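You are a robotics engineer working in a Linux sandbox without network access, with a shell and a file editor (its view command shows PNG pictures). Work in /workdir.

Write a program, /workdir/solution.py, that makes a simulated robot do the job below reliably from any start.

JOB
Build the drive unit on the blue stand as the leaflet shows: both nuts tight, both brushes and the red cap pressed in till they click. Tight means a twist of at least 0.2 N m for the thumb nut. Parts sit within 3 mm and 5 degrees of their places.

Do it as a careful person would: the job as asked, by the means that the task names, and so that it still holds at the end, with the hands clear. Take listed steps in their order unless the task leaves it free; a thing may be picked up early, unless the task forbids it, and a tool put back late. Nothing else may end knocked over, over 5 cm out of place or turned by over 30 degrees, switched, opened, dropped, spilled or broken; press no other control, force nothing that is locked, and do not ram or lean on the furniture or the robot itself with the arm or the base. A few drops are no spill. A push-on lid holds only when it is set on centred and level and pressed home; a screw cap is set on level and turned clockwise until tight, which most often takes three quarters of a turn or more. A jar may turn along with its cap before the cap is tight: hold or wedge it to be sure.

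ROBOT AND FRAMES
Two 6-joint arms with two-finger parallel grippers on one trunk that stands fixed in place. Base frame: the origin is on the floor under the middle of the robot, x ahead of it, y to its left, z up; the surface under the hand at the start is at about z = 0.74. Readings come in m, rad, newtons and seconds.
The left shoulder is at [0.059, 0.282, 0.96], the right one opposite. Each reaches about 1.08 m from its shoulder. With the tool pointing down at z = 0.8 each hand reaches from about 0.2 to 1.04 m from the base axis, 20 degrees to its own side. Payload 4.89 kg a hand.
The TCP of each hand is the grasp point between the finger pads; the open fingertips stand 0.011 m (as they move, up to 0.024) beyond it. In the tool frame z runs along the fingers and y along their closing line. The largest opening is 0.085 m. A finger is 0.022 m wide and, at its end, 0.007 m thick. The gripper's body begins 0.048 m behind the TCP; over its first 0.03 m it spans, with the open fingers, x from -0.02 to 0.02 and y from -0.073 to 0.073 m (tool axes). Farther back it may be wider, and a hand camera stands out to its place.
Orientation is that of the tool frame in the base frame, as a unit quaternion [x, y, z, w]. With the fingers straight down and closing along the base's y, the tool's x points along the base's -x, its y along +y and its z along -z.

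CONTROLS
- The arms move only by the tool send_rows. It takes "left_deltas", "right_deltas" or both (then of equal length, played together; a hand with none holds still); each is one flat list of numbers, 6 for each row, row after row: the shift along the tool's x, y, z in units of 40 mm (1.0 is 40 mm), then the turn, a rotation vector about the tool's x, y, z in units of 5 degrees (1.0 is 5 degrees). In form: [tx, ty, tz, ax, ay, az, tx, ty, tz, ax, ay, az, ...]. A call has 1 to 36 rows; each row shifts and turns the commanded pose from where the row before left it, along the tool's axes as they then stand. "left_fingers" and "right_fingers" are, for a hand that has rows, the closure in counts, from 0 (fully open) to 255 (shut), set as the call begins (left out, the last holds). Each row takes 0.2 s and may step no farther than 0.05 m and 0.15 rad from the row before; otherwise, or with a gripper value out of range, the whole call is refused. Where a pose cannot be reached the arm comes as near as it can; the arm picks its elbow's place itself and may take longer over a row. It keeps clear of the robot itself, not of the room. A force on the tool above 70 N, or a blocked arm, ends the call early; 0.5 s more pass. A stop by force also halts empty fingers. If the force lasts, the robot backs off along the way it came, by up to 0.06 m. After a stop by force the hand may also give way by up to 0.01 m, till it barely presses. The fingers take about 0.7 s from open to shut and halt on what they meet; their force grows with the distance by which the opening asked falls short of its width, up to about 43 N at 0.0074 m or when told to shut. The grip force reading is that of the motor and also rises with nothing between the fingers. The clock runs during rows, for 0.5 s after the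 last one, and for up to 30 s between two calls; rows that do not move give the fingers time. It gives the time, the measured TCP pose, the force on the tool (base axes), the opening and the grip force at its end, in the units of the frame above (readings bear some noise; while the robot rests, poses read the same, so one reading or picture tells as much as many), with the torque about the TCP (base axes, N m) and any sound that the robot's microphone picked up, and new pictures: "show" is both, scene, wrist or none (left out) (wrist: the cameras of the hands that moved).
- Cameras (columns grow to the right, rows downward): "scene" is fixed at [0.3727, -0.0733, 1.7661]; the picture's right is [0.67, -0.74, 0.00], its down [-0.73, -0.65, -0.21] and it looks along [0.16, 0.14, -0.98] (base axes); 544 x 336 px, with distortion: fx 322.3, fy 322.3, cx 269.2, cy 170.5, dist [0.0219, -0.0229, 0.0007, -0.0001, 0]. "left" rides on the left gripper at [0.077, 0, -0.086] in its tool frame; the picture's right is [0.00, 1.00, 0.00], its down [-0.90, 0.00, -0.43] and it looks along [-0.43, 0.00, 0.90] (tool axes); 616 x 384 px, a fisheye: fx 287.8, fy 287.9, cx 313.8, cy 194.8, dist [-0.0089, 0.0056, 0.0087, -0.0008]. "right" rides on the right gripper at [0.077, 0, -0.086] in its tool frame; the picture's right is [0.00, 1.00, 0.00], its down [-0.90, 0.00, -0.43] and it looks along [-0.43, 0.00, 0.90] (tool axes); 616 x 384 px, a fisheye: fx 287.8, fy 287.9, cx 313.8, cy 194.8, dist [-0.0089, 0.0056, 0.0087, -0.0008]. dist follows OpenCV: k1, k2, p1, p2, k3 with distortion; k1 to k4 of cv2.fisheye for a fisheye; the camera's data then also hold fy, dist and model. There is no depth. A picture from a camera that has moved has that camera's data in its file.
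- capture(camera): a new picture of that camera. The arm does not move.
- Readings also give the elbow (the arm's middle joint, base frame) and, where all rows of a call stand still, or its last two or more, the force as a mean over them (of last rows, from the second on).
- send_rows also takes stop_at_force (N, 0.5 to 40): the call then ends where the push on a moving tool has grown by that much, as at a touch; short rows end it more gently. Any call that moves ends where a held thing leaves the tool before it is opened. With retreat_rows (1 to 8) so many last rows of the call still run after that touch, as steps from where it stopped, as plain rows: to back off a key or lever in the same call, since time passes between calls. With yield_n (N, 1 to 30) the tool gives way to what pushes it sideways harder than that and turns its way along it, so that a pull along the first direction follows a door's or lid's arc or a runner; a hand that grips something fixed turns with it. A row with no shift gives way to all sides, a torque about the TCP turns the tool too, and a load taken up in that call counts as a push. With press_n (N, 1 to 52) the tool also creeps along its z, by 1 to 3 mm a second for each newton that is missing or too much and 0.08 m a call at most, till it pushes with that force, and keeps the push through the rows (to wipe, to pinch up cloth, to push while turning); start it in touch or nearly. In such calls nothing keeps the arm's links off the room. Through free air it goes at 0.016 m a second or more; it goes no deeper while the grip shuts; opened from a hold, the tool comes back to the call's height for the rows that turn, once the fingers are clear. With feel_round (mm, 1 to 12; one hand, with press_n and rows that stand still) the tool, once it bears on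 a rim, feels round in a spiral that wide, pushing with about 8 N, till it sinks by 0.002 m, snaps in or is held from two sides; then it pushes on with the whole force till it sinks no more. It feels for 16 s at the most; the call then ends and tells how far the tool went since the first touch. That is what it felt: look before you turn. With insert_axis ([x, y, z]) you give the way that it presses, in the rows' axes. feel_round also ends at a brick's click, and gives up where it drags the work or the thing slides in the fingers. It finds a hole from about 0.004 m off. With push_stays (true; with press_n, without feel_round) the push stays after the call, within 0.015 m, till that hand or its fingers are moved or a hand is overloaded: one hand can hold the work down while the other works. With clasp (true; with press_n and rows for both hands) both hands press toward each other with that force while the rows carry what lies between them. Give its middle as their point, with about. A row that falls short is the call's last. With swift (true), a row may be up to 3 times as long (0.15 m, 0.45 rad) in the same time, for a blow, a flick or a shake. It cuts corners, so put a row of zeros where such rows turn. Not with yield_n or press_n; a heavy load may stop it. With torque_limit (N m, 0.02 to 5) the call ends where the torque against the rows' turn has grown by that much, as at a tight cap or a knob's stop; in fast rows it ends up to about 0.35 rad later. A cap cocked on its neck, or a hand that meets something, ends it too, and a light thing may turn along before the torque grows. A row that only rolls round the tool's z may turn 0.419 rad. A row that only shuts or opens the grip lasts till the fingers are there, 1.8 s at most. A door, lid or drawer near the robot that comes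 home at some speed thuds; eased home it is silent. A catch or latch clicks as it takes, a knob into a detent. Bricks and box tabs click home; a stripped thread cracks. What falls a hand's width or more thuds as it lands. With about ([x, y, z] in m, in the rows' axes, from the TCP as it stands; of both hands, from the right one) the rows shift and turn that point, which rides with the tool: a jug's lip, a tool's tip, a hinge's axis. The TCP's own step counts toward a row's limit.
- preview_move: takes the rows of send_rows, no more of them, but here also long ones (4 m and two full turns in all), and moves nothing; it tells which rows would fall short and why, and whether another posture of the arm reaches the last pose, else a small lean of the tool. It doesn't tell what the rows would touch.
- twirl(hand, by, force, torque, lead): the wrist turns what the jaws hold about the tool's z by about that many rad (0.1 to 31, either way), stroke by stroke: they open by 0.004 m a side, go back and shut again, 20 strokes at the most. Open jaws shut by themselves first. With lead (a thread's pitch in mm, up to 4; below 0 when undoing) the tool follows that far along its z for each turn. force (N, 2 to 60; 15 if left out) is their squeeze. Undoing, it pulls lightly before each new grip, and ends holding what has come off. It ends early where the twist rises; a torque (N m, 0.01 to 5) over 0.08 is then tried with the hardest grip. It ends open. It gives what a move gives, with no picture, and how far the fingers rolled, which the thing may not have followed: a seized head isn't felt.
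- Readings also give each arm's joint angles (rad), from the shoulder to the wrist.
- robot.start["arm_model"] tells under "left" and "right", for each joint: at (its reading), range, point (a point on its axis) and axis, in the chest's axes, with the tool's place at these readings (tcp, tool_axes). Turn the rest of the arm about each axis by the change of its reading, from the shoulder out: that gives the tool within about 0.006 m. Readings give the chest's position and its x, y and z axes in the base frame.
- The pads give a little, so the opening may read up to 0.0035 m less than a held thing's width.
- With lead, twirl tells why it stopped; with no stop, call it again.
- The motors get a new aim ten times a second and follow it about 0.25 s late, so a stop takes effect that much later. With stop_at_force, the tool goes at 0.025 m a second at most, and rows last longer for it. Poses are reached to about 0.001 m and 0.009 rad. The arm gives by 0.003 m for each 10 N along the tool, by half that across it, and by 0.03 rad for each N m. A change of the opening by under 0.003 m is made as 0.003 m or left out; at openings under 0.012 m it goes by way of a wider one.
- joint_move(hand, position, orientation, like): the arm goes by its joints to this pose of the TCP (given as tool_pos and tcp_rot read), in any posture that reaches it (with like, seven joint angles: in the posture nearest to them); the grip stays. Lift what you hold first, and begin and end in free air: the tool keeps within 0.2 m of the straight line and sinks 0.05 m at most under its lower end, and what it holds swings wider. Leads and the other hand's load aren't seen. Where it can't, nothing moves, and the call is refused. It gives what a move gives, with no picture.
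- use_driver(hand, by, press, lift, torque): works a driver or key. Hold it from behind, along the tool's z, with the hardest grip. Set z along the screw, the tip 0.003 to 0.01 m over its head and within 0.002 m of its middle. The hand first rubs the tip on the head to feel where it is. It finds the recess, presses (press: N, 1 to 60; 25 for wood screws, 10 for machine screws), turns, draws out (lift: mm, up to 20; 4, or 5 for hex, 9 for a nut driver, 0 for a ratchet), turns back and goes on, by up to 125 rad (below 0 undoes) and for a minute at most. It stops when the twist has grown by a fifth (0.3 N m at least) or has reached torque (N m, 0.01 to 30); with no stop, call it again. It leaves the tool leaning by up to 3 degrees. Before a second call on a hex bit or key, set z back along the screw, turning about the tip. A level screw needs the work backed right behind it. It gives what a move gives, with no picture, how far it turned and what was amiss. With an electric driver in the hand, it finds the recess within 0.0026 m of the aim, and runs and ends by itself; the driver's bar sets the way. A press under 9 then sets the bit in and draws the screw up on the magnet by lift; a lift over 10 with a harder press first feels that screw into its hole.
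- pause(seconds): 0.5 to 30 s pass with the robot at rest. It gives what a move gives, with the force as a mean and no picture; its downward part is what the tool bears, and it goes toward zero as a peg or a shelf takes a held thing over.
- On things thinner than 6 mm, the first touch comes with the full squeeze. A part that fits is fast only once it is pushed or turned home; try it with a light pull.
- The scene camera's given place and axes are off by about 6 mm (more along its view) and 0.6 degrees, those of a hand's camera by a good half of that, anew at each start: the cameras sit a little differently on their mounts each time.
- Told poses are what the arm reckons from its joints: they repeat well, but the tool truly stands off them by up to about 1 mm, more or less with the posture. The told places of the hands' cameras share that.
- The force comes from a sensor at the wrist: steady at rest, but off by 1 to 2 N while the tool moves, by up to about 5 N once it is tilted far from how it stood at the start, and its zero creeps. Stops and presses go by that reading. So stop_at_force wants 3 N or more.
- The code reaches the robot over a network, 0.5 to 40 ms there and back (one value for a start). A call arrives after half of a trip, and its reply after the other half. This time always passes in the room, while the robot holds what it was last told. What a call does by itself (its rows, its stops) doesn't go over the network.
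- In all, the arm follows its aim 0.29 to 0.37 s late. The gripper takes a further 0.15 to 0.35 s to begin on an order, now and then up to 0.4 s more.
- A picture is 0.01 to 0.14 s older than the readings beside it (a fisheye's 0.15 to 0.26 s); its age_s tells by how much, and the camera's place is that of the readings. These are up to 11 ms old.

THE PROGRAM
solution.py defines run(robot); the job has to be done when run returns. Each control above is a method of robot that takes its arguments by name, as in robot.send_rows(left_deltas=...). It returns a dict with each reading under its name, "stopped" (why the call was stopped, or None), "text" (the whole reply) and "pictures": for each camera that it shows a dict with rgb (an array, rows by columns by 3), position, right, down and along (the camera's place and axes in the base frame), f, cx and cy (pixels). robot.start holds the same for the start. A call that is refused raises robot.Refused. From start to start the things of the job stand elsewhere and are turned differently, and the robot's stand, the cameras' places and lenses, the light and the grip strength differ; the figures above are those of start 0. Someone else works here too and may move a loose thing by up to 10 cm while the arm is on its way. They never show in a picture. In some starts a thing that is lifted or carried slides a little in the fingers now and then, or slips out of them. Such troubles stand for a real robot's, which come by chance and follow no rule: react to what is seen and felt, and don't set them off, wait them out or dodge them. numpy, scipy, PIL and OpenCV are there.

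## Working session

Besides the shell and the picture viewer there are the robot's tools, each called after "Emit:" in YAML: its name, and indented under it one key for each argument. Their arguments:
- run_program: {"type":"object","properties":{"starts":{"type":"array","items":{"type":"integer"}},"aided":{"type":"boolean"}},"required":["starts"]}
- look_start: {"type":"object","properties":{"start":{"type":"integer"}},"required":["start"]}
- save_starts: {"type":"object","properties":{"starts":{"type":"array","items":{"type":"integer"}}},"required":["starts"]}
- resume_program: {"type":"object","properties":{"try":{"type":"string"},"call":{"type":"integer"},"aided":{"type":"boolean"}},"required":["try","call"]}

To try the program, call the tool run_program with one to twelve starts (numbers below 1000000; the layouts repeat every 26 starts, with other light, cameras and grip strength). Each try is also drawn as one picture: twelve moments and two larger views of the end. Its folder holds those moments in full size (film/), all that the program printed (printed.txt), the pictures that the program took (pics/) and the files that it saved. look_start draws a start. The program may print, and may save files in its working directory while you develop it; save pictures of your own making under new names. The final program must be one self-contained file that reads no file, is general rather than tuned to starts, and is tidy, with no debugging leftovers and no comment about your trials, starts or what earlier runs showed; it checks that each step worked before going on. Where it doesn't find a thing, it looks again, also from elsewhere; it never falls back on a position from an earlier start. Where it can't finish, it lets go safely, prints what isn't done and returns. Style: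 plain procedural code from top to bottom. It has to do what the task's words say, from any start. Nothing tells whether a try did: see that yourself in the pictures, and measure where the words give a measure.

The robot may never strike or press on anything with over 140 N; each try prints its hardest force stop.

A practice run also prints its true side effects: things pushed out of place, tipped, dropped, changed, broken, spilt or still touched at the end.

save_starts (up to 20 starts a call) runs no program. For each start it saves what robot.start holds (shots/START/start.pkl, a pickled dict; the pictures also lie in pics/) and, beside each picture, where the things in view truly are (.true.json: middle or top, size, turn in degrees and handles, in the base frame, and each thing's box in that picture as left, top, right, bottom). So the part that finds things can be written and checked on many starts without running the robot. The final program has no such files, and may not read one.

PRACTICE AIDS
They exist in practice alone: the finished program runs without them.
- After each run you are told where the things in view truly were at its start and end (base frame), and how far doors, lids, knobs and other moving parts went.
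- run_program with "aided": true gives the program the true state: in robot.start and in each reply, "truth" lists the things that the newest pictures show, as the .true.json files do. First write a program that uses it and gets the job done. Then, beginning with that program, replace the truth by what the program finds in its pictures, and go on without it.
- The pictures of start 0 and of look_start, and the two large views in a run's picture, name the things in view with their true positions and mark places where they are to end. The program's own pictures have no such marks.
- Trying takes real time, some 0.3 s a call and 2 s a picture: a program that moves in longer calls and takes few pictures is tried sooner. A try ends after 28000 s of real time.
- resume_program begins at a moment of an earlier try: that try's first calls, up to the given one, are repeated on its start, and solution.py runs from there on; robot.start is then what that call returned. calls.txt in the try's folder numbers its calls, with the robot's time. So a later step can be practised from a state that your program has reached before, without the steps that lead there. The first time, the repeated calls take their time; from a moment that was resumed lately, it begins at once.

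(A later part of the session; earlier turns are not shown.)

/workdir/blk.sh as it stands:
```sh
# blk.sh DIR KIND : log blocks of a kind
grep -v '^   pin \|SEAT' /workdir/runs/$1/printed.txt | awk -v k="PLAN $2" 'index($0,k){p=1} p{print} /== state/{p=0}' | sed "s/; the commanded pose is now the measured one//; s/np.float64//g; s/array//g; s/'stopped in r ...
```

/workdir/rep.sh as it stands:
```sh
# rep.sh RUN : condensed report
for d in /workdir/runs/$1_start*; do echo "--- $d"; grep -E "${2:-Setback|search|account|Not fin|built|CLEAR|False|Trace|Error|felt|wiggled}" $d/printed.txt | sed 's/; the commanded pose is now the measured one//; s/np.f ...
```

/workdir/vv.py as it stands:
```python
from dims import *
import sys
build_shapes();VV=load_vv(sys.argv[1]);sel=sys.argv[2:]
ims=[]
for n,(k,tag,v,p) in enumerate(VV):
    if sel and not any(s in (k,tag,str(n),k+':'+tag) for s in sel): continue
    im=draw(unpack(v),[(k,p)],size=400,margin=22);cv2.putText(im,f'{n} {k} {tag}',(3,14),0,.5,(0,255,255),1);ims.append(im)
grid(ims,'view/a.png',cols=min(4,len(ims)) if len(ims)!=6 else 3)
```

Emit:
run_program:
  starts: [45,107,113,116]

```text
start 45: the program ran to its end; ended at 1358 s after 668 calls; force stops 0; side effects: none; picture: runs/029_start45/film.png
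truly, at the start (base frame, m): end shield middle [0.733, 0.189, 0.803], turned 100.0 degrees; field stack middle [0.731, 0.328, 0.763], turned 68.0 degrees; motor armature middle [0.734, -0.151, 0.763], turned 169.0 degrees; brush bracket middle [0.722, -0.051, 0.763], turned -118.0 degrees; ball bearing middle [0.594, -0.073, 0.759], turned -89.0 degrees; short sleeve middle [0.761, 0.083, 0.753], turned -107.0 degrees; long sleeve middle [0.494, 0.02, 0.757], turned -38.0 degrees; thick washer middle [0.493, 0.345, 0.758], turned -105.0 degrees; ball bearing middle [0.596, -0.127, 0.759], turned -89.0 degrees; short sleeve middle [0.64, 0.291, 0.753], turned -17.0 degrees; long sleeve middle [0.521, 0.415, 0.757], turned -119.0 degrees; thick washer middle [0.479, 0.292, 0.758], turned -105.0 degrees; shaft collar middle [0.423, -0.28, 0.747], turned 168.0 degrees; cooling fan middle [0.418, 0.0, 0.746], turned -13.0 degrees; belt pulley middle [0.474, 0.078, 0.749], turned -137.0 degrees; thumb nut middle [0.582, 0.085, 0.753], turned 26.0 degrees
truly, at the end (base frame, m): end shield middle [0.615, 0.05, 0.843], turned 90.0 degrees; field stack middle [0.615, 0.051, 0.83], turned 90.0 degrees; motor armature middle [0.615, 0.05, 0.85], turned 83.0 degrees; brush bracket middle [0.615, 0.05, 0.878], turned -91.0 degrees; ball bearing middle [0.616, 0.051, 0.892], turned -82.0 degrees; short sleeve middle [0.655, 0.05, 0.801], turned -107.0 degrees; long sleeve middle [0.654, 0.05, 0.862], turned -40.0 degrees; thick washer middle [0.577, 0.051, 0.889], turned -105.0 degrees; ball bearing middle [0.615, 0.05, 0.792], turned -88.0 degrees; short sleeve middle [0.576, 0.05, 0.801], turned -11.0 degrees; long sleeve middle [0.576, 0.051, 0.862], turned 120.0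 degrees; thick washer middle [0.654, 0.05, 0.889], turned -103.0 degrees; shaft collar middle [0.616, 0.051, 0.904], turned 169.0 degrees; cooling fan middle [0.616, 0.051, 0.918], turned 0.0 degrees; belt pulley middle [0.616, 0.051, 0.933], turned -136.0 degrees; thumb nut middle [0.654, 0.05, 0.898], turned -43.0 degrees
  press -6.20 [18.1 17.3] 0.01 [1.02 0.32] F[-4.4 19.1  1.5] Tz0.14 o0.0 
   PLAN collar right 0 17.80 [1.21 0.   1.5 ] True
   closely [-0.13 -0.12  0.  ] 0.90 0.76 #96
   grasp  F[-0.1 -0.5 -0.2] Tz0.01 o17.5 
   inhand [-0.05 -0.01 -0.  ] [-0.  0. -0.] -1 0.57 0.57 #97
   pin rod's end [-0.09  0.49] 0.74 #98
   pin shaft's end [-0.21  0.28] 0.80 #99
   before [-1.16 -0.17 59.5 ]
   advanced [-0.26  0.13  0.7 ] 0.00 F[-0.1 -0.6  0.8] Tz0.00 o17.5 ['stopped in row 19  FORCE']
   pin rod's end [-0.01  0.16] 0.77 #100
   pin shaft's end [0.2  0.18] 0.75 #101
== state 601: collar  3033s cpu182 clock1239
   PLAN fan left 0 56 [1.18 0.02 0.  ] True
   closely [0.07 0.2  0.  ] 0.88 0.79 #102
   grasp  F[-0.1  0.2  0. ] Tz0.02 o55.5 
   inhand [0.05 0.11 0.31] [-0.01 -0.99  0.  ] -8 0.79 0.77 #103
   pin rod's end [-0.03  0.57] 0.77 #104
   before [ 0.31  1.07 42.68]
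   advanced [0.41 0.57 0.18] 0.00 F[-0.2  0.4  0.8] Tz0.02 o55.5 ['stopped in row 15  FORCE']
   pin rod's end [-0.11  0.52] 0.72 #105
   pin shaft's end [0.13 0.32] 0.86 #106
== state 620: fan  3103s cpu184 clock1277
   PLAN pulley left 0 40 [1.29 0.   0.  ] True
   closely [ 0.24  0.4  -0.  ] 0.73 0.69 #107
   grasp  F[-0.4  0.2  0.2] Tz0.01 o40.0 
   inhand [-0.02  0.12 -0.03] [-0.02 -0.18  0.11] -11 0.61 0.61 #108
   pin rod's end [-0.12  0.51] 0.74 #109
   before [ 1.27  1.07 30.93]
   advanced [0.27 0.57 0.43] 0.00 F[-0.2  0.2  0.6] Tz0.02 o40.0 ['stopped in row 12  FORCE']
   pin rod's end [0.18 0.34] 0.76 #110
   pin shaft's end [0.38 0.11] 0.63 #111
== state 638: pulley  3159s cpu186 clock1306
   PLAN cap right 0 17 [1.38 0.   1.51] True
   closely [ 0.27 -0.1   0.  ] 0.91 0.87 #112
   grasp  F[ 0.3 -0.8 -0.4] Tz0.00 o16.8 
   inhand [-0.01  0.21 -0.69] [ 0.08 -1.25 -0.01] -9 0.84 0.78 #113
   pin rod's end [-0.29  0.47] 0.74 #114
   pin shaft's end [0.18 0.38] 0.73 #115
   before [ 0.6   0.33 11.3 ]
   advanced [0.85 0.99 1.5 ] 0.00 F[ 0.2 -1.   0.6] Tz0.00 o16.8 ['stopped in row 8 ( FORCE']
   pin rod's end [-0.46  0.47] 0.71 #116
== state 657: cap  3226s cpu188 clock1339
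   press -0.04 [0.73 0.28 1.26] F[-0.3 -0.7  3.8] Tz0.01 o0.0 
   press -1.54 [0.93 0.38 1.16] F[-0.1 -1.3  5.6] Tz0.01 o0.0 
   press -3.04 [1.13 0.58 1.06] F[-0.2 -1.5  7.9] Tz0.00 o0.0 
   press -4.54 [ 0.73 -0.12  0.06] F[ 0.2 -1.1  8.2] Tz0.02 o0.0 ['heard: snap']
   press -6.04 [1.03 0.18 0.06] F[ 0.  -1.1 11.8] Tz0.01 o0.0 
   press -7.54 [ 1.23  0.48 -0.14] F[-0.8 -1.3 15.2] Tz0.02 o0.0 
The drive unit is built.

start 107: the program ran to its end; ended at 1293 s after 653 calls; force stops 0; side effects: none; picture: runs/029_start107/film.png
truly, at the start (base frame, m): end shield middle [0.756, 0.047, 0.803], turned 140.0 degrees; field stack middle [0.704, 0.24, 0.763], turned -172.0 degrees; motor armature middle [0.61, -0.025, 0.76], turned 98.0 degrees; brush bracket middle [0.731, -0.119, 0.767], turned -85.0 degrees; ball bearing middle [0.582, -0.074, 0.759], turned -90.0 degrees; short sleeve middle [0.433, 0.191, 0.753], turned -138.0 degrees; long sleeve middle [0.582, 0.415, 0.757], turned -159.0 degrees; thick washer middle [0.509, 0.342, 0.758], turned -90.0 degrees; ball bearing middle [0.582, -0.128, 0.759], turned -90.0 degrees; short sleeve middle [0.624, 0.425, 0.753], turned 151.0 degrees; long sleeve middle [0.638, 0.235, 0.757], turned 76.0 degrees; thick washer middle [0.509, 0.288, 0.758], turned -90.0 degrees; shaft collar middle [0.565, 0.091, 0.756], turned 130.0 degrees; cooling fan middle [0.477, 0.086, 0.746], turned -125.0 degrees; belt pulley middle [0.45, -0.016, 0.749], turned 23.0 degrees; thumb nut middle [0.775, 0.32, 0.747], turned -106.0 degrees
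truly, at the end (base frame, m): end shield middle [0.615, 0.05, 0.843], turned 90.0 degrees; field stack middle [0.615, 0.05, 0.83], turned -90.0 degrees; motor armature middle [0.615, 0.05, 0.85], turned -176.0 degrees; brush bracket middle [0.615, 0.05, 0.878], turned -90.0 degrees; ball bearing middle [0.615, 0.05, 0.792], turned -25.0 degrees; short sleeve middle [0.654, 0.05, 0.801], turned -140.0 degrees; long sleeve middle [0.576, 0.05, 0.862], turned -159.0 degrees; thick washer middle [0.576, 0.05, 0.889], turned -90.0 degrees; ball bearing middle [0.615, 0.05, 0.892], turned -92.0 degrees; short sleeve middle [0.576, 0.05, 0.801], turned 151.0 degrees; long sleeve middle [0.654, 0.05, 0.862], turned 67.0 degrees; thick washer middle [0.654, 0.05, 0.889], turned -90.0 degrees; shaft collar middle [0.615, 0.05, 0.904], turned 170.0 degrees; cooling fan middle [0.616, 0.05, 0.918], turned -119.0 degrees; belt pulley middle [0.616, 0.05, 0.933], turned 22.0 degrees; thumb nut middle [0.654, 0.051, 0.898], turned -116.0 degrees
2.5 0.6] Tz-0.20 o18.1 
   inhand [-0.29  0.11 -0.33] [ 0.08  1.29 -0.06] -11 0.73 0.59 #86
   pin rod's end [0.21 0.38] 0.78 #87
   pin rod's end [-0.18 -0.34] 0.81 #88
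   before [ 1.39  0.04 58.35]
   advanced [0.59 0.54 1.25] 2.08 F[1.4 2.6 1.4] Tz-0.24 o18.1 
   pin rod's end [-0.06 -0.4 ] 0.79 #89
   stuck? 0.47 6.25 0.60 0.06 #90
== state 569: collar  2598s cpu203 clock1149
   PLAN fan left 0 56 [1.18 0.01 0.  ] True
   closely [ 0.04 -0.1  -0.  ] 0.60 0.01 #91
   search fan [(array([501.,  19., 746.]), np.float64(0.8), 0)]
   PLAN fan left 0 56 [1.18 0.02 0.  ] True
   closely [-0.34  0.09  0.  ] 0.84 0.81 #92
   grasp  F[0.8 1.4 0.6] Tz0.00 o55.6 
   inhand [0.04 0.01 0.1 ] [ 0.01 -1.5   0.33] -11 0.77 0.75 #93
   pin rod's end [-0.03  0.31] 0.76 #94
   before [ 0.09  0.24 43.21]
   advanced [0.89 0.14 0.51] 0.00 F[0.8 0.8 0.7] Tz0.01 o55.6 ['stopped in row 13  FORCE']
   pin rod's end [-0.2  -0.14] 0.76 #95
   pin shaft's end [0.24 0.03] 0.82 #96
== state 601: fan  2694s cpu208 clock1203
   PLAN pulley right 0 40 [1.29 0.   0.  ] True
   closely [ 0.01 -0.09 -0.  ] 0.73 0.70 #97
   grasp  F[-0.5  0.3 -0.1] Tz0.00 o39.9 
   inhand [0.05 0.09 0.  ] [-0.   -0.01 -0.  ] -1 0.63 0.63 #98
   pin rod's end [-0.08  0.51] 0.75 #99
   before [ 0.92 -0.61 31.1 ]
   advanced [ 0.57 -0.46  0.4 ] 0.00 F[-0.9  0.   0.7] Tz0.00 o39.9 ['stopped in row 12  FORCE']
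   pin rod's end [-0.18 -0.13] 0.75 #100
   pin shaft's end [ 0.28 -0.06] 0.60 #101
== state 621: pulley  2752s cpu211 clock1240
   PLAN cap right 0 17 [1.38 0.   1.51] True
   closely [0.13 0.54 0.  ] 0.87 0.82 #102
   grasp  F[-0.2  0.4  0.6] Tz0.01 o16.8 
   inhand [-0.05  0.11 -0.62] [ 0.04 -0.08 -0.02] -11 0.83 0.74 #103
   pin rod's end [-0.17 -0.44] 0.75 #104
   pin shaft's end [ 0.26 -0.04] 0.60 #105
   before [ 0.08 -0.44 11.51]
   advanced [ 0.69 -0.4   1.11] 0.00 F[-0.5  0.1  1.4] Tz0.01 o16.8 ['stopped in row 8 ( FORCE']
   pin rod's end [-0.26 -0.48] 0.75 #106
== state 641: cap  2809s cpu213 clock1272
   press -0.13 [-0.08 -0.5   1.17] F[-0.4  0.3  3.8] Tz0.01 o0.0 
   press -1.63 [ 0.22 -0.2   1.07] F[-0.7 -0.2  6.2] Tz0.01 o0.0 
   press -3.13 [0.62 0.1  1.07] F[-0.9  0.1  7.8] Tz0.01 o0.0 
   press -4.63 [ 0.52 -0.2  -0.03] F[-0.9  0.5 10. ] Tz0.01 o0.0 ['heard: snap']
   press -6.13 [ 0.22  0.3  -0.03] F[-0.3 -0.2 11.6] Tz0.02 o0.0 
   press -7.63 [ 0.72 -0.1  -0.13] F[-0.8  0.1 14.3] Tz0.01 o0.0 
   press -9.13 [ 0.72  0.5  -0.13] F[-1.1 -0.6 17.2] Tz-0.01 o0.0 
The drive unit is built.

start 113: the program ran to its end; ended at 1477 s after 782 calls; force stops 0; side effects: none; picture: runs/029_start113/film.png
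truly, at the start (base frame, m): end shield middle [0.701, 0.171, 0.803], turned 86.0 degrees; field stack middle [0.654, 0.285, 0.763], turned 162.0 degrees; motor armature middle [0.652, 0.141, 0.76], turned -84.0 degrees; brush bracket middle [0.696, -0.146, 0.767], turned -28.0 degrees; ball bearing middle [0.579, -0.105, 0.759], turned -89.0 degrees; short sleeve middle [0.456, 0.073, 0.753], turned -115.0 degrees; long sleeve middle [0.648, 0.163, 0.746], turned 59.0 degrees; thick washer middle [0.482, 0.307, 0.758], turned -104.0 degrees; ball bearing middle [0.579, -0.159, 0.759], turned -89.0 degrees; short sleeve middle [0.474, 0.216, 0.762], turned -141.0 degrees; long sleeve middle [0.715, -0.057, 0.757], turned -11.0 degrees; thick washer middle [0.468, 0.254, 0.758], turned -104.0 degrees; shaft collar middle [0.435, -0.122, 0.747], turned 120.0 degrees; cooling fan middle [0.438, -0.051, 0.746], turned -109.0 degrees; belt pulley middle [0.429, -0.261, 0.749], turned -28.0 degrees; thumb nut middle [0.781, -0.011, 0.747], turned -71.0 degrees
truly, at the end (base frame, m): end shield middle [0.615, 0.0, 0.843], turned 90.0 degrees; field stack middle [0.615, 0.0, 0.83], turned 90.0 degrees; motor armature middle [0.615, 0.0, 0.85], turned -169.0 degrees; brush bracket middle [0.616, 0.0, 0.878], turned -90.0 degrees; ball bearing middle [0.615, 0.0, 0.792], turned -90.0 degrees; short sleeve middle [0.655, 0.0, 0.801], turned -116.0 degrees; long sleeve middle [0.577, 0.001, 0.862], turned 52.0 degrees; thick washer middle [0.655, 0.0, 0.889], turned -102.0 degrees; ball bearing middle [0.616, 0.0, 0.892], turned -79.0 degrees; short sleeve middle [0.576, 0.0, 0.801], turned -141.0 degrees; long sleeve middle [0.655, 0.0, 0.862], turned -11.0 degrees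; thick washer middle [0.576, 0.0, 0.889], turned -102.0 degrees; shaft collar middle [0.616, 0.0, 0.904], turned 121.0 degrees; cooling fan middle [0.616, 0.0, 0.918], turned -119.0 degrees; belt pulley middle [0.616, 0.0, 0.933], turned -28.0 degrees; thumb nut middle [0.654, 0.0, 0.898], turned -94.0 degrees
 0.21 0.  ] 0.86 0.78 #91
   grasp  F[ 0.3 -0.4  0.3] Tz0.02 o17.6 
   inhand [-0.03  0.08 -0.  ] [ 0. -0.  0.] -1 0.60 0.60 #92
   pin rod's end [0.07 0.34] 0.78 #93
   pin shaft's end [0.4  0.55] 0.70 #94
   before [ 0.42  0.99 58.4 ]
   advanced [0.42 0.69 0.6 ] 0.00 F[-0.1 -0.6 -0.1] Tz0.03 o17.6 ['stopped in row 16  FORCE']
   pin rod's end [-0.28  0.29] 0.70 #95
   pin shaft's end [0.3  0.71] 0.82 #96
== state 703: collar  2890s cpu176 clock1347
   PLAN fan right 0 56 [1.18 0.02 0.  ] True
   closely [ 0.06  0.18 -0.  ] 0.82 0.76 #97
   grasp  F[ 1.1 -0.9  0.1] Tz0.04 o55.7 
   inhand [ 0.03  0.22 -0.05] [-0.05 -1.69 -0.13] -9 0.76 0.75 #98
   pin rod's end [-0.14  0.58] 0.71 #99
   before [ 0.45  0.88 42.96]
   advanced [0.65 0.18 0.66] 0.00 F[-0.6 -0.1  1.2] Tz0.02 o55.7 ['stopped in row 15  FORCE']
   pin rod's end [-0.11  0.48] 0.72 #100
   pin shaft's end [0.3  0.97] 0.79 #101
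== state 721: fan  2955s cpu178 clock1377
   PLAN pulley right 0 40 [1.29 0.   0.  ] True
   closely [ 0.56  0.12 -0.  ] 0.74 0.71 #102
   grasp  F[ 0.5 -0.4  0.5] Tz0.02 o39.7 
   inhand [-0.05  0.17 -0.  ] [-0. -0.  0.] -1 0.59 0.59 #103
   pin rod's end [-0.41  0.17] 0.74 #104
   before [-0.47  1.22 30.7 ]
   advanced [0.23 1.22 0.4 ] 0.00 F[ 0.1 -0.3  0.1] Tz0.03 o39.7 ['stopped in row 11  FORCE']
   pin rod's end [0.12 0.69] 0.66 #105
   pin shaft's end [0.33 0.81] 0.64 #106
== state 739: pulley  3023s cpu181 clock1407
   PLAN cap right 0 17 [1.14 0.64 1.51] True
   closely [0.35 0.28 0.  ] 0.59 0.01 #107
   search cap [(array([ 510., -235.,  756.]), np.float64(0.83), 0)]
   PLAN cap right 0 17 [1.14 0.01 1.51] True
   closely [0.39 0.42 0.  ] 0.85 0.82 #108
   grasp  F[-0.2 -0.9  0.1] Tz0.03 o16.6 
   inhand [-0.04  0.22 -0.52] [ 0.1  -0.06  0.08] -11 0.86 0.83 #109
   pin rod's end [-0.38  0.46] 0.69 #110
   pin shaft's end [0.24 0.68] 0.68 #111
   before [ 0.1   0.87 12.42]
   advanced [0.8  0.67 1.02] 0.00 F[ 0.  -0.1  2.1] Tz0.01 o16.6 ['stopped in row 9 ( FORCE']
   pin rod's end [0.03 0.55] 0.76 #112
== state 771: cap  3128s cpu187 clock1459
   press -0.64 [0.02 0.11 0.66] F[-0.5 -0.6  4.8] Tz0.01 o0.0 
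   press -2.14 [0.22 0.21 0.56] F[ 0.1 -0.5  7. ] Tz0.03 o0.0 
   press -3.64 [0.32 0.31 0.46] F[-0.2 -0.7  9.1] Tz0.02 o0.0 
   press -5.14 [ 0.62  0.41 -0.14] F[-0.5 -0.9 11.4] Tz0.02 o0.0 ['heard: snap']
   press -6.64 [ 0.12  0.31 -0.14] F[-0.3 -1.1 14.5] Tz0.03 o0.0 
   press -8.14 [ 0.62  0.61 -0.14] F[-0.5 -1.  16.7] Tz0.01 o0.0 
The drive unit is built.

start 116: the program ran to its end; ended at 1384 s after 710 calls; force stops 0; side effects: none; picture: runs/029_start116/film.png
truly, at the start (base frame, m): end shield middle [0.751, 0.164, 0.803], turned 89.0 degrees; field stack middle [0.745, 0.283, 0.763], turned -55.0 degrees; motor armature middle [0.628, 0.01, 0.766], turned 106.0 degrees; brush bracket middle [0.759, -0.004, 0.763], turned -121.0 degrees; ball bearing middle [0.582, -0.074, 0.759], turned -90.0 degrees; short sleeve middle [0.452, 0.075, 0.753], turned -116.0 degrees; long sleeve middle [0.424, 0.361, 0.757], turned 98.0 degrees; thick washer middle [0.494, 0.351, 0.758], turned -86.0 degrees; ball bearing middle [0.582, -0.128, 0.759], turned -90.0 degrees; short sleeve middle [0.63, 0.192, 0.753], turned -108.0 degrees; long sleeve middle [0.656, 0.158, 0.757], turned 72.0 degrees; thick washer middle [0.498, 0.297, 0.758], turned -86.0 degrees; shaft collar middle [0.679, 0.118, 0.749], turned -44.0 degrees; cooling fan middle [0.758, 0.035, 0.746], turned 57.0 degrees; belt pulley middle [0.51, 0.016, 0.749], turned -23.0 degrees; thumb nut middle [0.533, 0.414, 0.747], turned 36.0 degrees
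truly, at the end (base frame, m): end shield middle [0.615, 0.05, 0.843], turned 90.0 degrees; field stack middle [0.614, 0.05, 0.83], turned -90.0 degrees; motor armature middle [0.615, 0.05, 0.85], turned 57.0 degrees; brush bracket middle [0.615, 0.05, 0.878], turned -90.0 degrees; ball bearing middle [0.615, 0.05, 0.892], turned -101.0 degrees; short sleeve middle [0.654, 0.05, 0.801], turned -116.0 degrees; long sleeve middle [0.654, 0.05, 0.862], turned 99.0 degrees; thick washer middle [0.654, 0.05, 0.889], turned -90.0 degrees; ball bearing middle [0.615, 0.05, 0.792], turned -93.0 degrees; short sleeve middle [0.575, 0.05, 0.801], turned -107.0 degrees; long sleeve middle [0.576, 0.05, 0.862], turned 73.0 degrees; thick washer middle [0.576, 0.05, 0.889], turned -83.0 degrees; shaft collar middle [0.615, 0.05, 0.904], turned -174.0 degrees; cooling fan middle [0.615, 0.05, 0.918], turned 60.0 degrees; belt pulley middle [0.615, 0.05, 0.933], turned -30.0 degrees; thumb nut middle [0.654, 0.05, 0.898], turned -51.0 degrees
55.4 ['stopped in row 13  FORCE']
   pin rod's end [-1.06 -0.58] 0.72 #103
   pin shaft's end [-1.    0.32] 0.79 #104
== state 606: fan  2730s cpu180 clock1204
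   PLAN pulley left 0 40 [1.29 0.   0.  ] True
   closely [-0.71  0.38 -0.  ] 0.78 0.70 #105
   grasp  F[-0.5  0.   0.3] Tz0.00 o0.0 
Setback: the fingers missed the pulley
== state 620: pulley  2758s cpu181 clock1226
   PLAN pulley left 0 40 [1.29 0.   0.  ] True
   closely [-9.33  1.85  0.  ] 0.05 0.01 #106
   search pulley [(array([443.,  17., 749.]), np.float64(0.81), 0)]
   PLAN pulley left 0 40 [1.29 0.   0.  ] True
   closely [ 0.12  0.19 -0.  ] 0.74 0.71 #107
   grasp  F[-0.4  0.6 -0.4] Tz0.00 o39.3 
   inhand [0.07 0.37 0.42] [ 0.09 -0.91  0.26] -10 0.56 0.52 #108
   pin rod's end [-0.72  0.27] 0.71 #109
   before [-1.36  0.52 30.79]
   advanced [-0.46  0.02  0.19] 0.00 F[-0.6  0.6  1. ] Tz-0.01 o39.3 ['stopped in row 12  FORCE']
   pin rod's end [-0.89 -0.47] 0.68 #110
   pin shaft's end [-0.8   0.81] 0.58 #111
== state 650: pulley  2852s cpu187 clock1273
   PLAN cap right 0 17 [1.14 0.21 1.51] True
   closely [ 1.31 -0.15 -2.36] 0.83 0.73 #112
   PLAN cap right -120 17 [1.61 2.07 1.22] False
   closely [-0.69  0.27 -0.  ] 0.74 0.51 #113
   grasp  F[-1.7  1.6 -1.2] Tz0.21 o16.8 
   inhand [-1.15  0.39 -2.04] [-0.66  2.73 -1.18] -5 0.52 0.11 #114
Setback: the cap can't be set down as it is held
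== state 676: cap  2943s cpu195 clock1326
   PLAN cap right -120 17 [1.61 2.08 1.22] False
   closely [-0.15  0.69  0.  ] 0.78 0.83 #115
   PLAN cap right 0 17 [1.38 0.   1.51] True
   closely [0.72 0.82 0.  ] 0.81 0.86 #116
   grasp  F[-0.7 -0.4 -0.1] Tz0.02 o16.8 
   inhand [-0.06  0.48 -0.  ] [ 0.  0. -0.] -1 0.84 0.84 #117
   pin rod's end [-0.45  0.16] 0.69 #118
   pin shaft's end [-0.14  1.12] 0.54 #119
   before [ 0.36  1.17 11.49]
   advanced [0.26 1.42 0.5 ] 0.00 F[-0.3 -0.5  0.2] Tz0.02 o16.8 ['stopped in row 8 ( FORCE']
   pin rod's end [0.01 0.18] 0.72 #120
== state 698: cap  3020s cpu204 clock1364
   press -1.13 [0.41 0.   0.17] F[-0.6 -0.2  3.7] Tz0.00 o0.0 
   press -2.63 [0.61 0.1  0.07] F[-0.7 -0.2  5.6] Tz-0.01 o0.0 
   press -4.13 [ 0.81  0.3  -0.03] F[-0.8 -0.6  7.7] Tz-0.01 o0.0 
   press -5.63 [ 0.51 -0.2  -1.03] F[-0.5 -0.7  9.3] Tz0.00 o0.0 ['heard: snap']
   press -7.13 [ 0.91  0.3  -0.93] F[-0.7 -1.  11.1] Tz0.01 o0.0 
   press -8.63 [ 0.61  0.1  -0.93] F[-0.7 -0.7 14.4] Tz0.01 o0.0 
   press -10.13 [ 0.81  0.2  -1.03] F[-0.5 -0.2 16.6] Tz0.00 o0.0 
The drive unit is built.
```

```bash
cd /workdir; sh rep.sh 029 'Setback|search|account|Not fin|built|CLEAR|False|Trace|Error|felt|neighbour|pressturn'; grep -A0 'stroke' runs/029_start45/printed.txt | cut -c1-130; cat /tmp/all11.txt | cut -c1-260; python3 vv.py runs/029_start116 112 113 114 115 116 117
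```

```text
--- /workdir/runs/029_start107
Setback: the right arm was stopped: stopped in row 5 (right hand): the held thing left the tool
   account [582.47 -74.55 784.4 ] False False 0
   search bearing [(([581., -75., 760.]), (0.77), 0)]
   search fan [(([501.,  19., 746.]), (0.8), 0)]
The drive unit is built.
--- /workdir/runs/029_start113
   PLAN armature left -90 39.30 [1.5  0.01 0.01] False
   search long sleeve []
Setback: the right arm was stopped: stopped in row 12 (right hand): the held thing left the tool
   account [654.9    0.73 940.2 ] True False 0.08
   search nut [(([766., -20., 747.]), (0.9), 0)]
Setback: the left arm was stopped: stopped in row 9 (left hand): the held thing left the tool
   account [557.89  11.42 925.8 ] False False 0
   search nut [(([541.,  21., 748.]), (0.84), 180)]
   PLAN nut left 135 25 [2.4  1.54 1.7 ] False
   search cap [(([ 510., -235.,  756.]), (0.83), 0)]
The drive unit is built.
--- /workdir/runs/029_start116
   CLEAR armature
   neighbour armature 0.21 0.68 [-2.45 -6.53 -0.8 ]
   felt [0.23 1.45 0.88] F[ 6.4 -1.6  7.8] Tz-0.11 o56.8 ['the right tool went since the first touch: [-0.001, 0.0009, 0.0]']
   felt [-0.34 -0.61  3.31] F[-0.6  0.6  1.4] Tz0.01 o18.2 ['the left tool went since the first touch: [-0.0003, 0.0002, -0.0142]', 'stopped in row 3 
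   PLAN nut left -135 25 [2.4  1.58 1.72] False
Setback: the fingers missed the pulley
   search pulley [(([443.,  17., 749.]), (0.81), 0)]
   PLAN cap right -120 17 [1.61 2.07 1.22] False
Setback: the cap can't be set down as it is held
   PLAN cap right -120 17 [1.61 2.08 1.22] False
The drive unit is built.
--- /workdir/runs/029_start45
   PLAN armature right -90 39.30 [1.5  0.3  0.04] False
   pressturn 29.11 [ 0.97 -1.21 -4.59] F[-1.9  1.4  5.9] Tz0.00 o16.5 ['stopped in row 9 (left hand): the torque grew by the amount asked']
   pressturn 27.11 [ 0.87 -0.91 -4.89] F[-1.2  2.2  4.1] Tz0.02 o16.5 ['stopped in row 9 (left hand): the torque grew by the amount asked']
   felt [-1.15  0.51 -2.  ] F[ 6.1 -1.3  7.1] Tz0.03 o24.5 ['the left tool went since the first touch: [-0.0006, 0.0001, -0.0031]']
   pressturn 38.55 [ 1.57 -0.69 -4.7 ] F[0.9 1.1 4.7] Tz-0.02 o16.8 ['stopped in row 8 (left hand): the torque grew by the amount asked']
   pressturn 33.00 [ 1.27 -0.69 -4.9 ] F[-1.7  0.6  5.1] Tz-0.03 o16.5 ['stopped in row 9 (left hand): the torque grew by the amount asked']
The drive unit is built.
   stroke 1 -47.72 F[0.2 0.8 0.4] Tz0.04 o24.8 
   stroke 11 -47.72 F[0.2 0.1 0.2] Tz0.03 o24.8 
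   stroke 21 -47.47 F[0.  0.5 3.1] Tz0.05 o24.8 
   stroke 22 -47.26 F[-1.   2.   3.3] Tz0.15 o24.5 
   stroke 23 -47.11 F[ 1.  -0.1  1. ] Tz0.05 o24.8 ['stopped in row 5 (left hand): the torque grew by the amount asked; the comman
   stroke 24 -47.00 F[ 1.1 -0.7  1.1] Tz0.28 o24.5 
   stroke 25 -47.26 F[ 1.1 -1.6  0.9] Tz0.21 o24.5 
   stroke 26 -47.11 F[ 0.5 -1.1  0.8] Tz0.22 o24.8 
   stroke 27 -47.26 F[-0.8 -2.3  0.3] Tz0.19 o24.8 
   stroke 28 -47.36 F[-0.6 -3.1  1.2] Tz0.24 o24.8 
--
   stroke 1 -46.51 F[-0.2  0.3  0.2] Tz0.03 o24.5 
   stroke 11 -46.51 F[-0.2 -0.5  0.1] Tz0.02 o24.8 
   stroke 21 -46.77 F[ 1.8 -1.5  2.6] Tz0.12 o24.8 
   stroke 22 -46.77 F[ 0.2 -0.2  2.7] Tz0.03 o24.8 
   stroke 23 -46.51 F[-0.5  2.6  1.4] Tz0.13 o24.8 
   stroke 24 -46.15 F[-0.1  0.2  0.2] Tz0.17 o24.8 
   stroke 25 -46.40 F[-0.9  0.6  0.3] Tz0.13 o24.8 
   stroke 26 -46.10 F[-0.6 -0.1  0.4] Tz0.16 o24.8 
   stroke 27 -46.10 F[-0.6  0.1  0.6] Tz0.14 o24.5 
   stroke 28 -46.15 F[ 0.6  0.3 -0.1] Tz0.11 o24.5 
0 35s 
1 35s collar l p75 w18 lean18 c2.8/5.1
2 43s ASIDE(armature) armature r p-105 w39 lean16 c0.7/1.0
3 51s 
4 31s short sleeve l p75 w13 lean15 c0.6/4.1
5 22s armature r p-75 w24 lean25 c3.8/2.2
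6 42s long sleeve l p75 w13 lean15 c2.1/4.1
7 65s ASIDE(nut) nut l p-135 w25 lean45 c1.5/1.7
8 56s ASIDE(bearing) armature l p90 w39 lean1 c0.1/0.0; ASIDE(bearing) bearing l p60 w30 lean31 c2.3/2.3
9 28s ASIDE(shield) armature l p-90 w39 lean1 c0.0/0.0; long sleeve l p-75 w13 lean15 c0.5/4.1
10 36s CLEAR long sleeve [-5. 34.] p30 w13 c1.7; long sleeve l p-75 w13 lean15 c0.5/4.1
11 43s long sleeve r p-45 w13 lean45 c3.1/3.2
12 46s CLEAR armature [ 12. -40.] p-90 w39 c5.9; ASIDE(nut) nut r p-135 w25 lean45 c1.6/1.7
13 42s CLEAR armature [ 4. 51.] p90 w39 c4.4; cap l p75 w17 lean15 c1.2/4.1
14 119s ASIDE(shield) bracket r p0 w56 lean1 c0.1/0.0; ASIDE(shield) armature l p-75 w24 lean25 c2.8/1.6
15 104s 
16 120s ASIDE(shield) armature r p-90 w39 lean30 c3.6/0.1; long sleeve r p75 w13 lean15 c0.6/4.5
17 135s ASIDE(armature) armature r p-90 w39 lean1 c0.1/0.1; long sleeve l p-75 w13 lean15 c0.5/5.0
18 37s ASIDE(short sleeve) short sleeve r p-90 w13 lean0 c1.5/0.0; short sleeve l p75 w13 lean15 c0.5/4.7; short sleeve r p-60 w13 lean30 c1.3/3.6
19 44s CLEAR nut [-35.  34.] p-30 w25 c2.7; ASIDE(armature) armature r p-90 w39 lean6 c0.3/0.2
20 29s 
21 36s long sleeve l p75 w13 lean15 c1.0/4.5
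22 41s collar r p60 w18 lean46 c1.7/4.2
23 45s ASIDE(armature) bracket l p0 w56 lean14 c1.4/0.0
24 51s short sleeve l p60 w13 lean30 c1.1/3.6; long sleeve r p75 w13 lean15 c0.6/4.1
25 36s 
```

View /workdir/view/a.png

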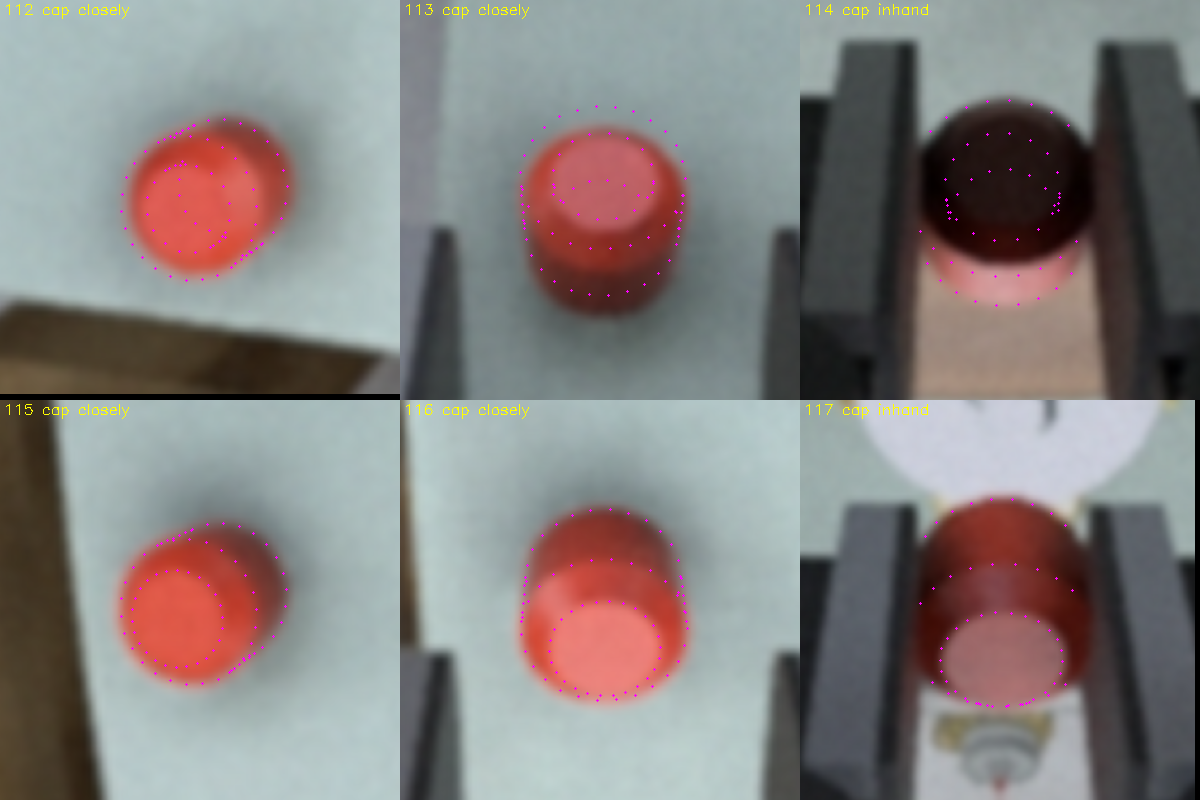

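View /workdir/runs/029_start116/film.png

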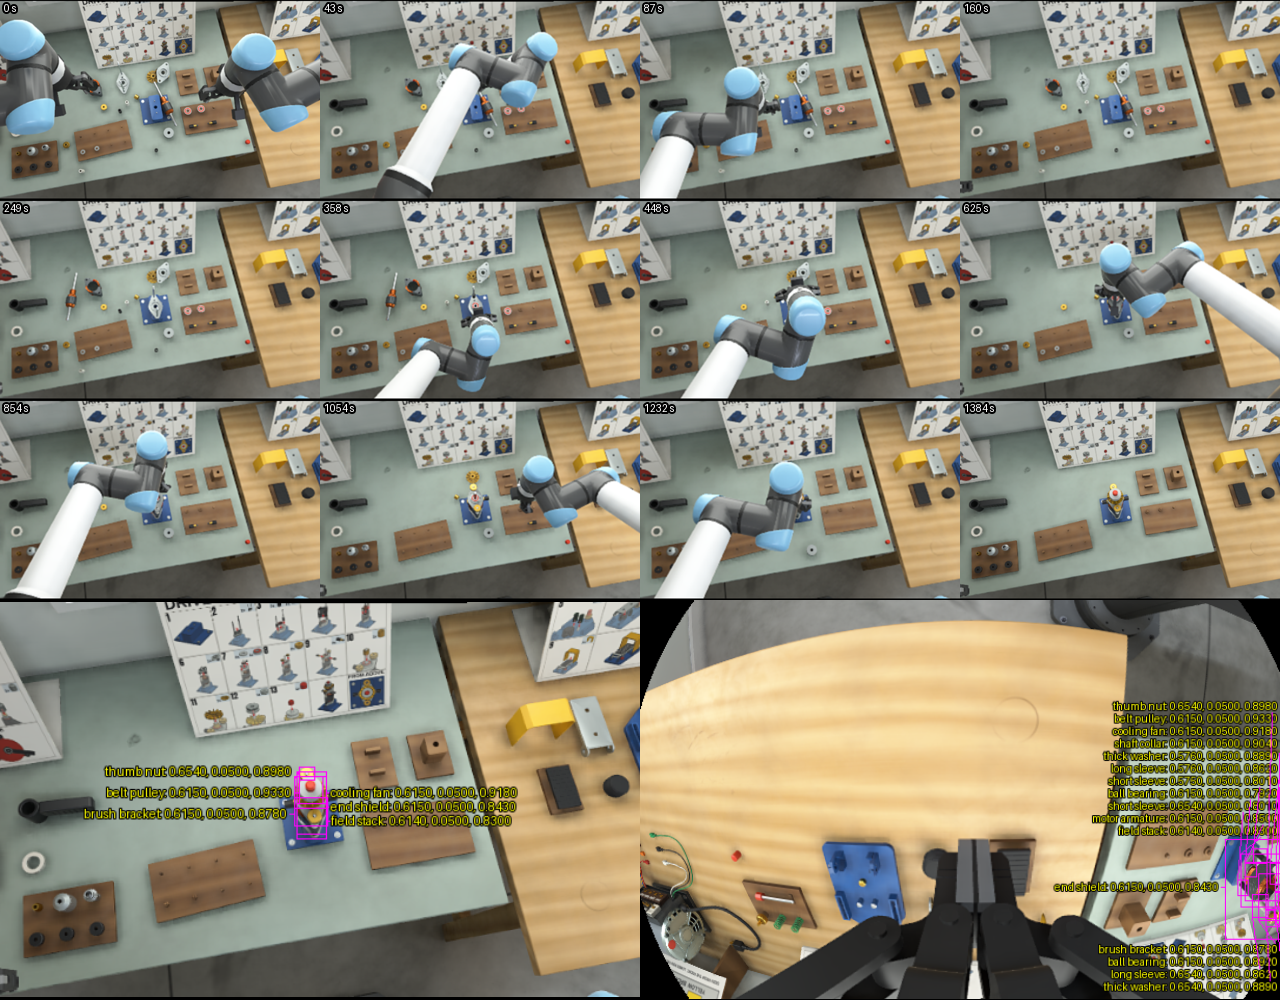

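```bash
cd /workdir; sh blk.sh 029_start113 nut 120 | head -42; for s in 45 107 113 116; do echo == $s; sh blk.sh 029_start$s armature 110 | grep -v closely | head -16; done; grep -h stroke runs/029_start1*/printed.txt | grep -v 'stroke 1 \|stroke 11' | awk '{printf "%s:%s:%s%s ", $2,$3,gensub(/.*Tz(-?[0-9.]+).*/,"\\1",1),(/stopped/?"!":"")}'
```

```text
 PLAN nut right 0 25 [1. 0. 0.] True
 closely [ 0.01 0.83 -0. ] 0.86 0.81 #68
 grasp F[-1.2 -0.4 -0.3] Tz0.00 o25.0 
Setback: the right arm was stopped: stopped in row 12 (right hand): the held thing left the tool
 account [654.9 0.73 940.2 ] True False 0.08
 search nut [(([766., -20., 747.]), (0.9), 0)]
== state 436: nut 1651s cpu146 clock823
 PLAN nut right 0 25 [1. 0. 0.] True
 closely [0.02 0.88 0. ] 0.84 0.80 #69
 grasp F[-0.8 0.2 -0.2] Tz0.03 o25.0 
 inhand [0.06 0.12 0. ] [-0. -0. 0.] -1 0.66 0.66 #70
 before [ 1.15 0.29 12.3 ]
 advanced [0.05 0.59 0.2 ] 0.00 F[-0.4 -0.5 -0.1] Tz0.00 o25.0 [F]
== state 455: nut 1714s cpu148 clock857
 PLAN nut left 0 25 [1. 0. 0.] True
 closely [0.35 0.51 0. ] 0.86 0.79 #76
 grasp F[0.2 0. 0.8] Tz0.00 o25.0 
Setback: the left arm was stopped: stopped in row 9 (left hand): the held thing left the tool
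 account [557.89 11.42 925.8 ] False False 0
 search nut [(([541., 21., 748.]), (0.84), 180)]
== state 537: nut 2069s cpu152 clock1013
 PLAN nut left 135 25 [2.4 1.54 1.7 ] False
 closely [-0.07 0.29 0. ] 0.85 0.77 #77
 grasp F[-0.9 -0.6 -0.7] Tz0.09 o25.0 
 inhand [-0.08 0.31 -0.07] [-0.01 0. 0.01] -1 0.75 0.75 #78
 down [0.1 0.54 1.33] F[-0.4 -0.9 1.5] Tz0.07 o25.0 [F]
 PLAN nut left -60 25 [1.5 1.15 2.08] True
 closely [-3.01 0.19 0. ] 0.83 0.73 #79
 grasp F[ 1.1 -0.6 0.9] Tz0.07 o24.3 
 inhand [ 0.09 0.14 -0.04] [-0.18 -1.44 0.02] -12 0.73 0.71 #80
 before [ 0.1 0.1 11.8]
 advanced [-0.1 -0.06 0.44] 0.00 F[-1.2 -1.1 0.3] Tz0.22 o25.0 [F]
== state 571: nut 2188s cpu165 clock1084
== 45
 PLAN armature right -90 39.30 [1.5 0.3 0.04] False
 grasp F[ 0. -0.5 -0.5] Tz-0.02 o39.5 
 inhand [-0.03 -0.02 -0. ] [-0. -0. 0.01] -1 0.68 0.68 #20
 down [0.82 0.06 0.2 ] F[ 0.2 -0.1 -1.7] Tz0.00 o39.5 [F]
 PLAN armature left -75 23.60 [3.8 0.55 2.15] True
 PLAN armature left -75 23.60 [3.8 0.58 2.15] True
 grasp F[-0.4 0.3 0.4] Tz0.02 o23.5 
 inhand [-10.15 -0.01 12.04] [ -0.09 -57.49 -0.55] -75 0.59 0.28 #23
 inhand [-0. -0.1 0. ] [ 0.01 0. -0.01] -1 0.61 0.61 #24
 inhand [ 0.49 -0.03 -1.24] [ 0.04 -0.13 -0.11] -70 0.59 0.59 #25
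 inhand [ 0.01 0.07 -0. ] [-0. -0. 0.01] -1 0.56 0.56 #27
 before [ 0.65 -0.66 53.06]
 advanced [ 0.94 -0.28 -0.04] 0.00 F[-0.7 -1.2 -2.2] Tz0.04 o23.5 [F]
== state 219: armature 975s cpu141 clock469
== 107
 PLAN armature right -75 23.60 [3.61 2.69 2.15] True
 grasp F[-0.7 -0.1 2.1] Tz-0.02 o23.5 
 inhand [-0.05 0.12 0.03] [-0.04 -0.05 0.14] -1 0.70 0.70 #22
 inhand [ 0.01 -0.05 -0.03] [-0.01 -0. 0.02] -1 0.55 0.55 #23
 inhand [ 0.01 -0.08 -0.05] [-0. -0.02 0.02] -1 0.50 0.50 #24
 inhand [ 0. -0.08 -0.01] [-0. -0. 0.02] -1 0.53 0.53 #25
 before [ 0.1 -1.59 52.81]
 advanced [-0.26 -2.02 45.88] 0.00 F[-1.1 -1.8 -2.8] Tz-0.26 o23.5 [F]
 inhand [ 0.01 -0.13 -0.02] [-0. -0. 0.01] -1 0.49 0.49 #26
 advanced [ 0.03 -0.97 -0.4 ] 0.00 F[-1.1 -1.6 -1.1] Tz-0.22 o23.5 [F]
== state 226: armature 1015s cpu162 clock474
== 113
 PLAN armature left -90 39.30 [1.5 0.01 0.01] False
 grasp F[-0.2 -0.2 0.8] Tz-0.01 o39.0 
 inhand [-0.07 0.3 -0. ] [-0. 0. -0.05] -1 0.62 0.62 #1
 down [0.02 0.24 0.35] F[ 0.5 0.3 -2.6] Tz0.00 o39.0 [F]
 PLAN shield left 0 5.70 [0.65 0.14 0.15] True
 grasp F[-0.6 -0.2 0.7] Tz0.02 o5.8 
 inhand [-0.13 0.42 0.02] [-0.03 0. -0.15] -1 0.76 0.76 #3
 before [0.69 0.37 9.18]
 advanced [0.69 0.07 5.98] 0.00 F[-0.2 -0.2 -1.1] Tz0.01 o5.8 [F]
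 inhand [-0.03 0.12 0.01] [-0.01 0.01 -0.06] -1 0.78 0.78 #4
 advanced [-0.04 -0.31 -0.13] 0.00 F[-0.4 0.4 0.9] Tz0.03 o5.8 [F]
== state 115: shield 525s cpu77 clock223
 PLAN armature left -75 23.60 [3.61 0.55 2.15] True
 grasp F[ 0.4 -0.3 0.7] Tz0.01 o23.7 
 inhand [-0.04 0.04 -0.01] [ 0.03 0. -0.12] -1 0.72 0.72 #26
 inhand [-0. -0.11 0.01] [-0. -0. 0.01] -1 0.43 0.43 #27
== 116
 PLAN armature left -75 23.60 [3.8 0.52 2.15] True
 grasp F[-0.6 -0.2 0.2] Tz0.02 o23.8 
 inhand [-6. 0.27 10.04] [ -0.06 -42.98 -0.36] -67 0.61 0.33 #22
 inhand [-0.01 0.13 0.01] [ 0.01 -0.01 0. ] -1 0.48 0.48 #23
 inhand [-0.03 0.13 0.02] [ 0.01 -0.01 0.01] -1 0.50 0.50 #24
 inhand [ 0. 0. -0.] [-0.01 -0.01 0. ] -1 0.46 0.46 #26
 before [ 0.38 -0.02 51.56]
 advanced [ 1.23 0.28 25.57] 0.00 F[ 0.2 -0.1 -4.4] Tz0.01 o23.8 [F]
 inhand [ 0.01 -0.01 -0.01] [ 0. -0. -0.] -1 0.45 0.45 #28
 advanced [ 0.64 0.61 -2.06] 0.00 F[ 0.5 0.4 -2.8] Tz-0.05 o23.8 [F]
== state 220: armature 953s cpu134 clock476
21:-47.49:0.00 22:-47.85:0.01 23:-47.23:0.14 24:36.27:-0.14! 25:33.77:-0.20! 26:32.69:-0.21! 21:-46.14:0.09 22:-46.03:0.00 23:-45.01:-0.21! 24:35.04:-0.16! 25:29.20:-0.22! 21:-47.61:0.03 22:-47.46:0.12 23:-47.10:0.17 24:13.40:-0.10! 25:8.56:-0.15! 26:12.24:-0.17! 21:-47.47:0.04 22:-47.47:0.04 23:-47.47:0.28 24:32.80:-0.16! 25:-14.89:-0.14! 26:29.61:-0.12! 21:-47.83:0.00 22:-47.68:-0.01 23:-41.87:-0.13! 24:24.81:-0.22! 25:30.92:-0.23! 21:-47.35:0.01 22:-47.10:0.10 23:-46.74:0.14 24:37.49:-0.22! 25:27.23:-0.22! 26:28.64:-0.21! 
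```

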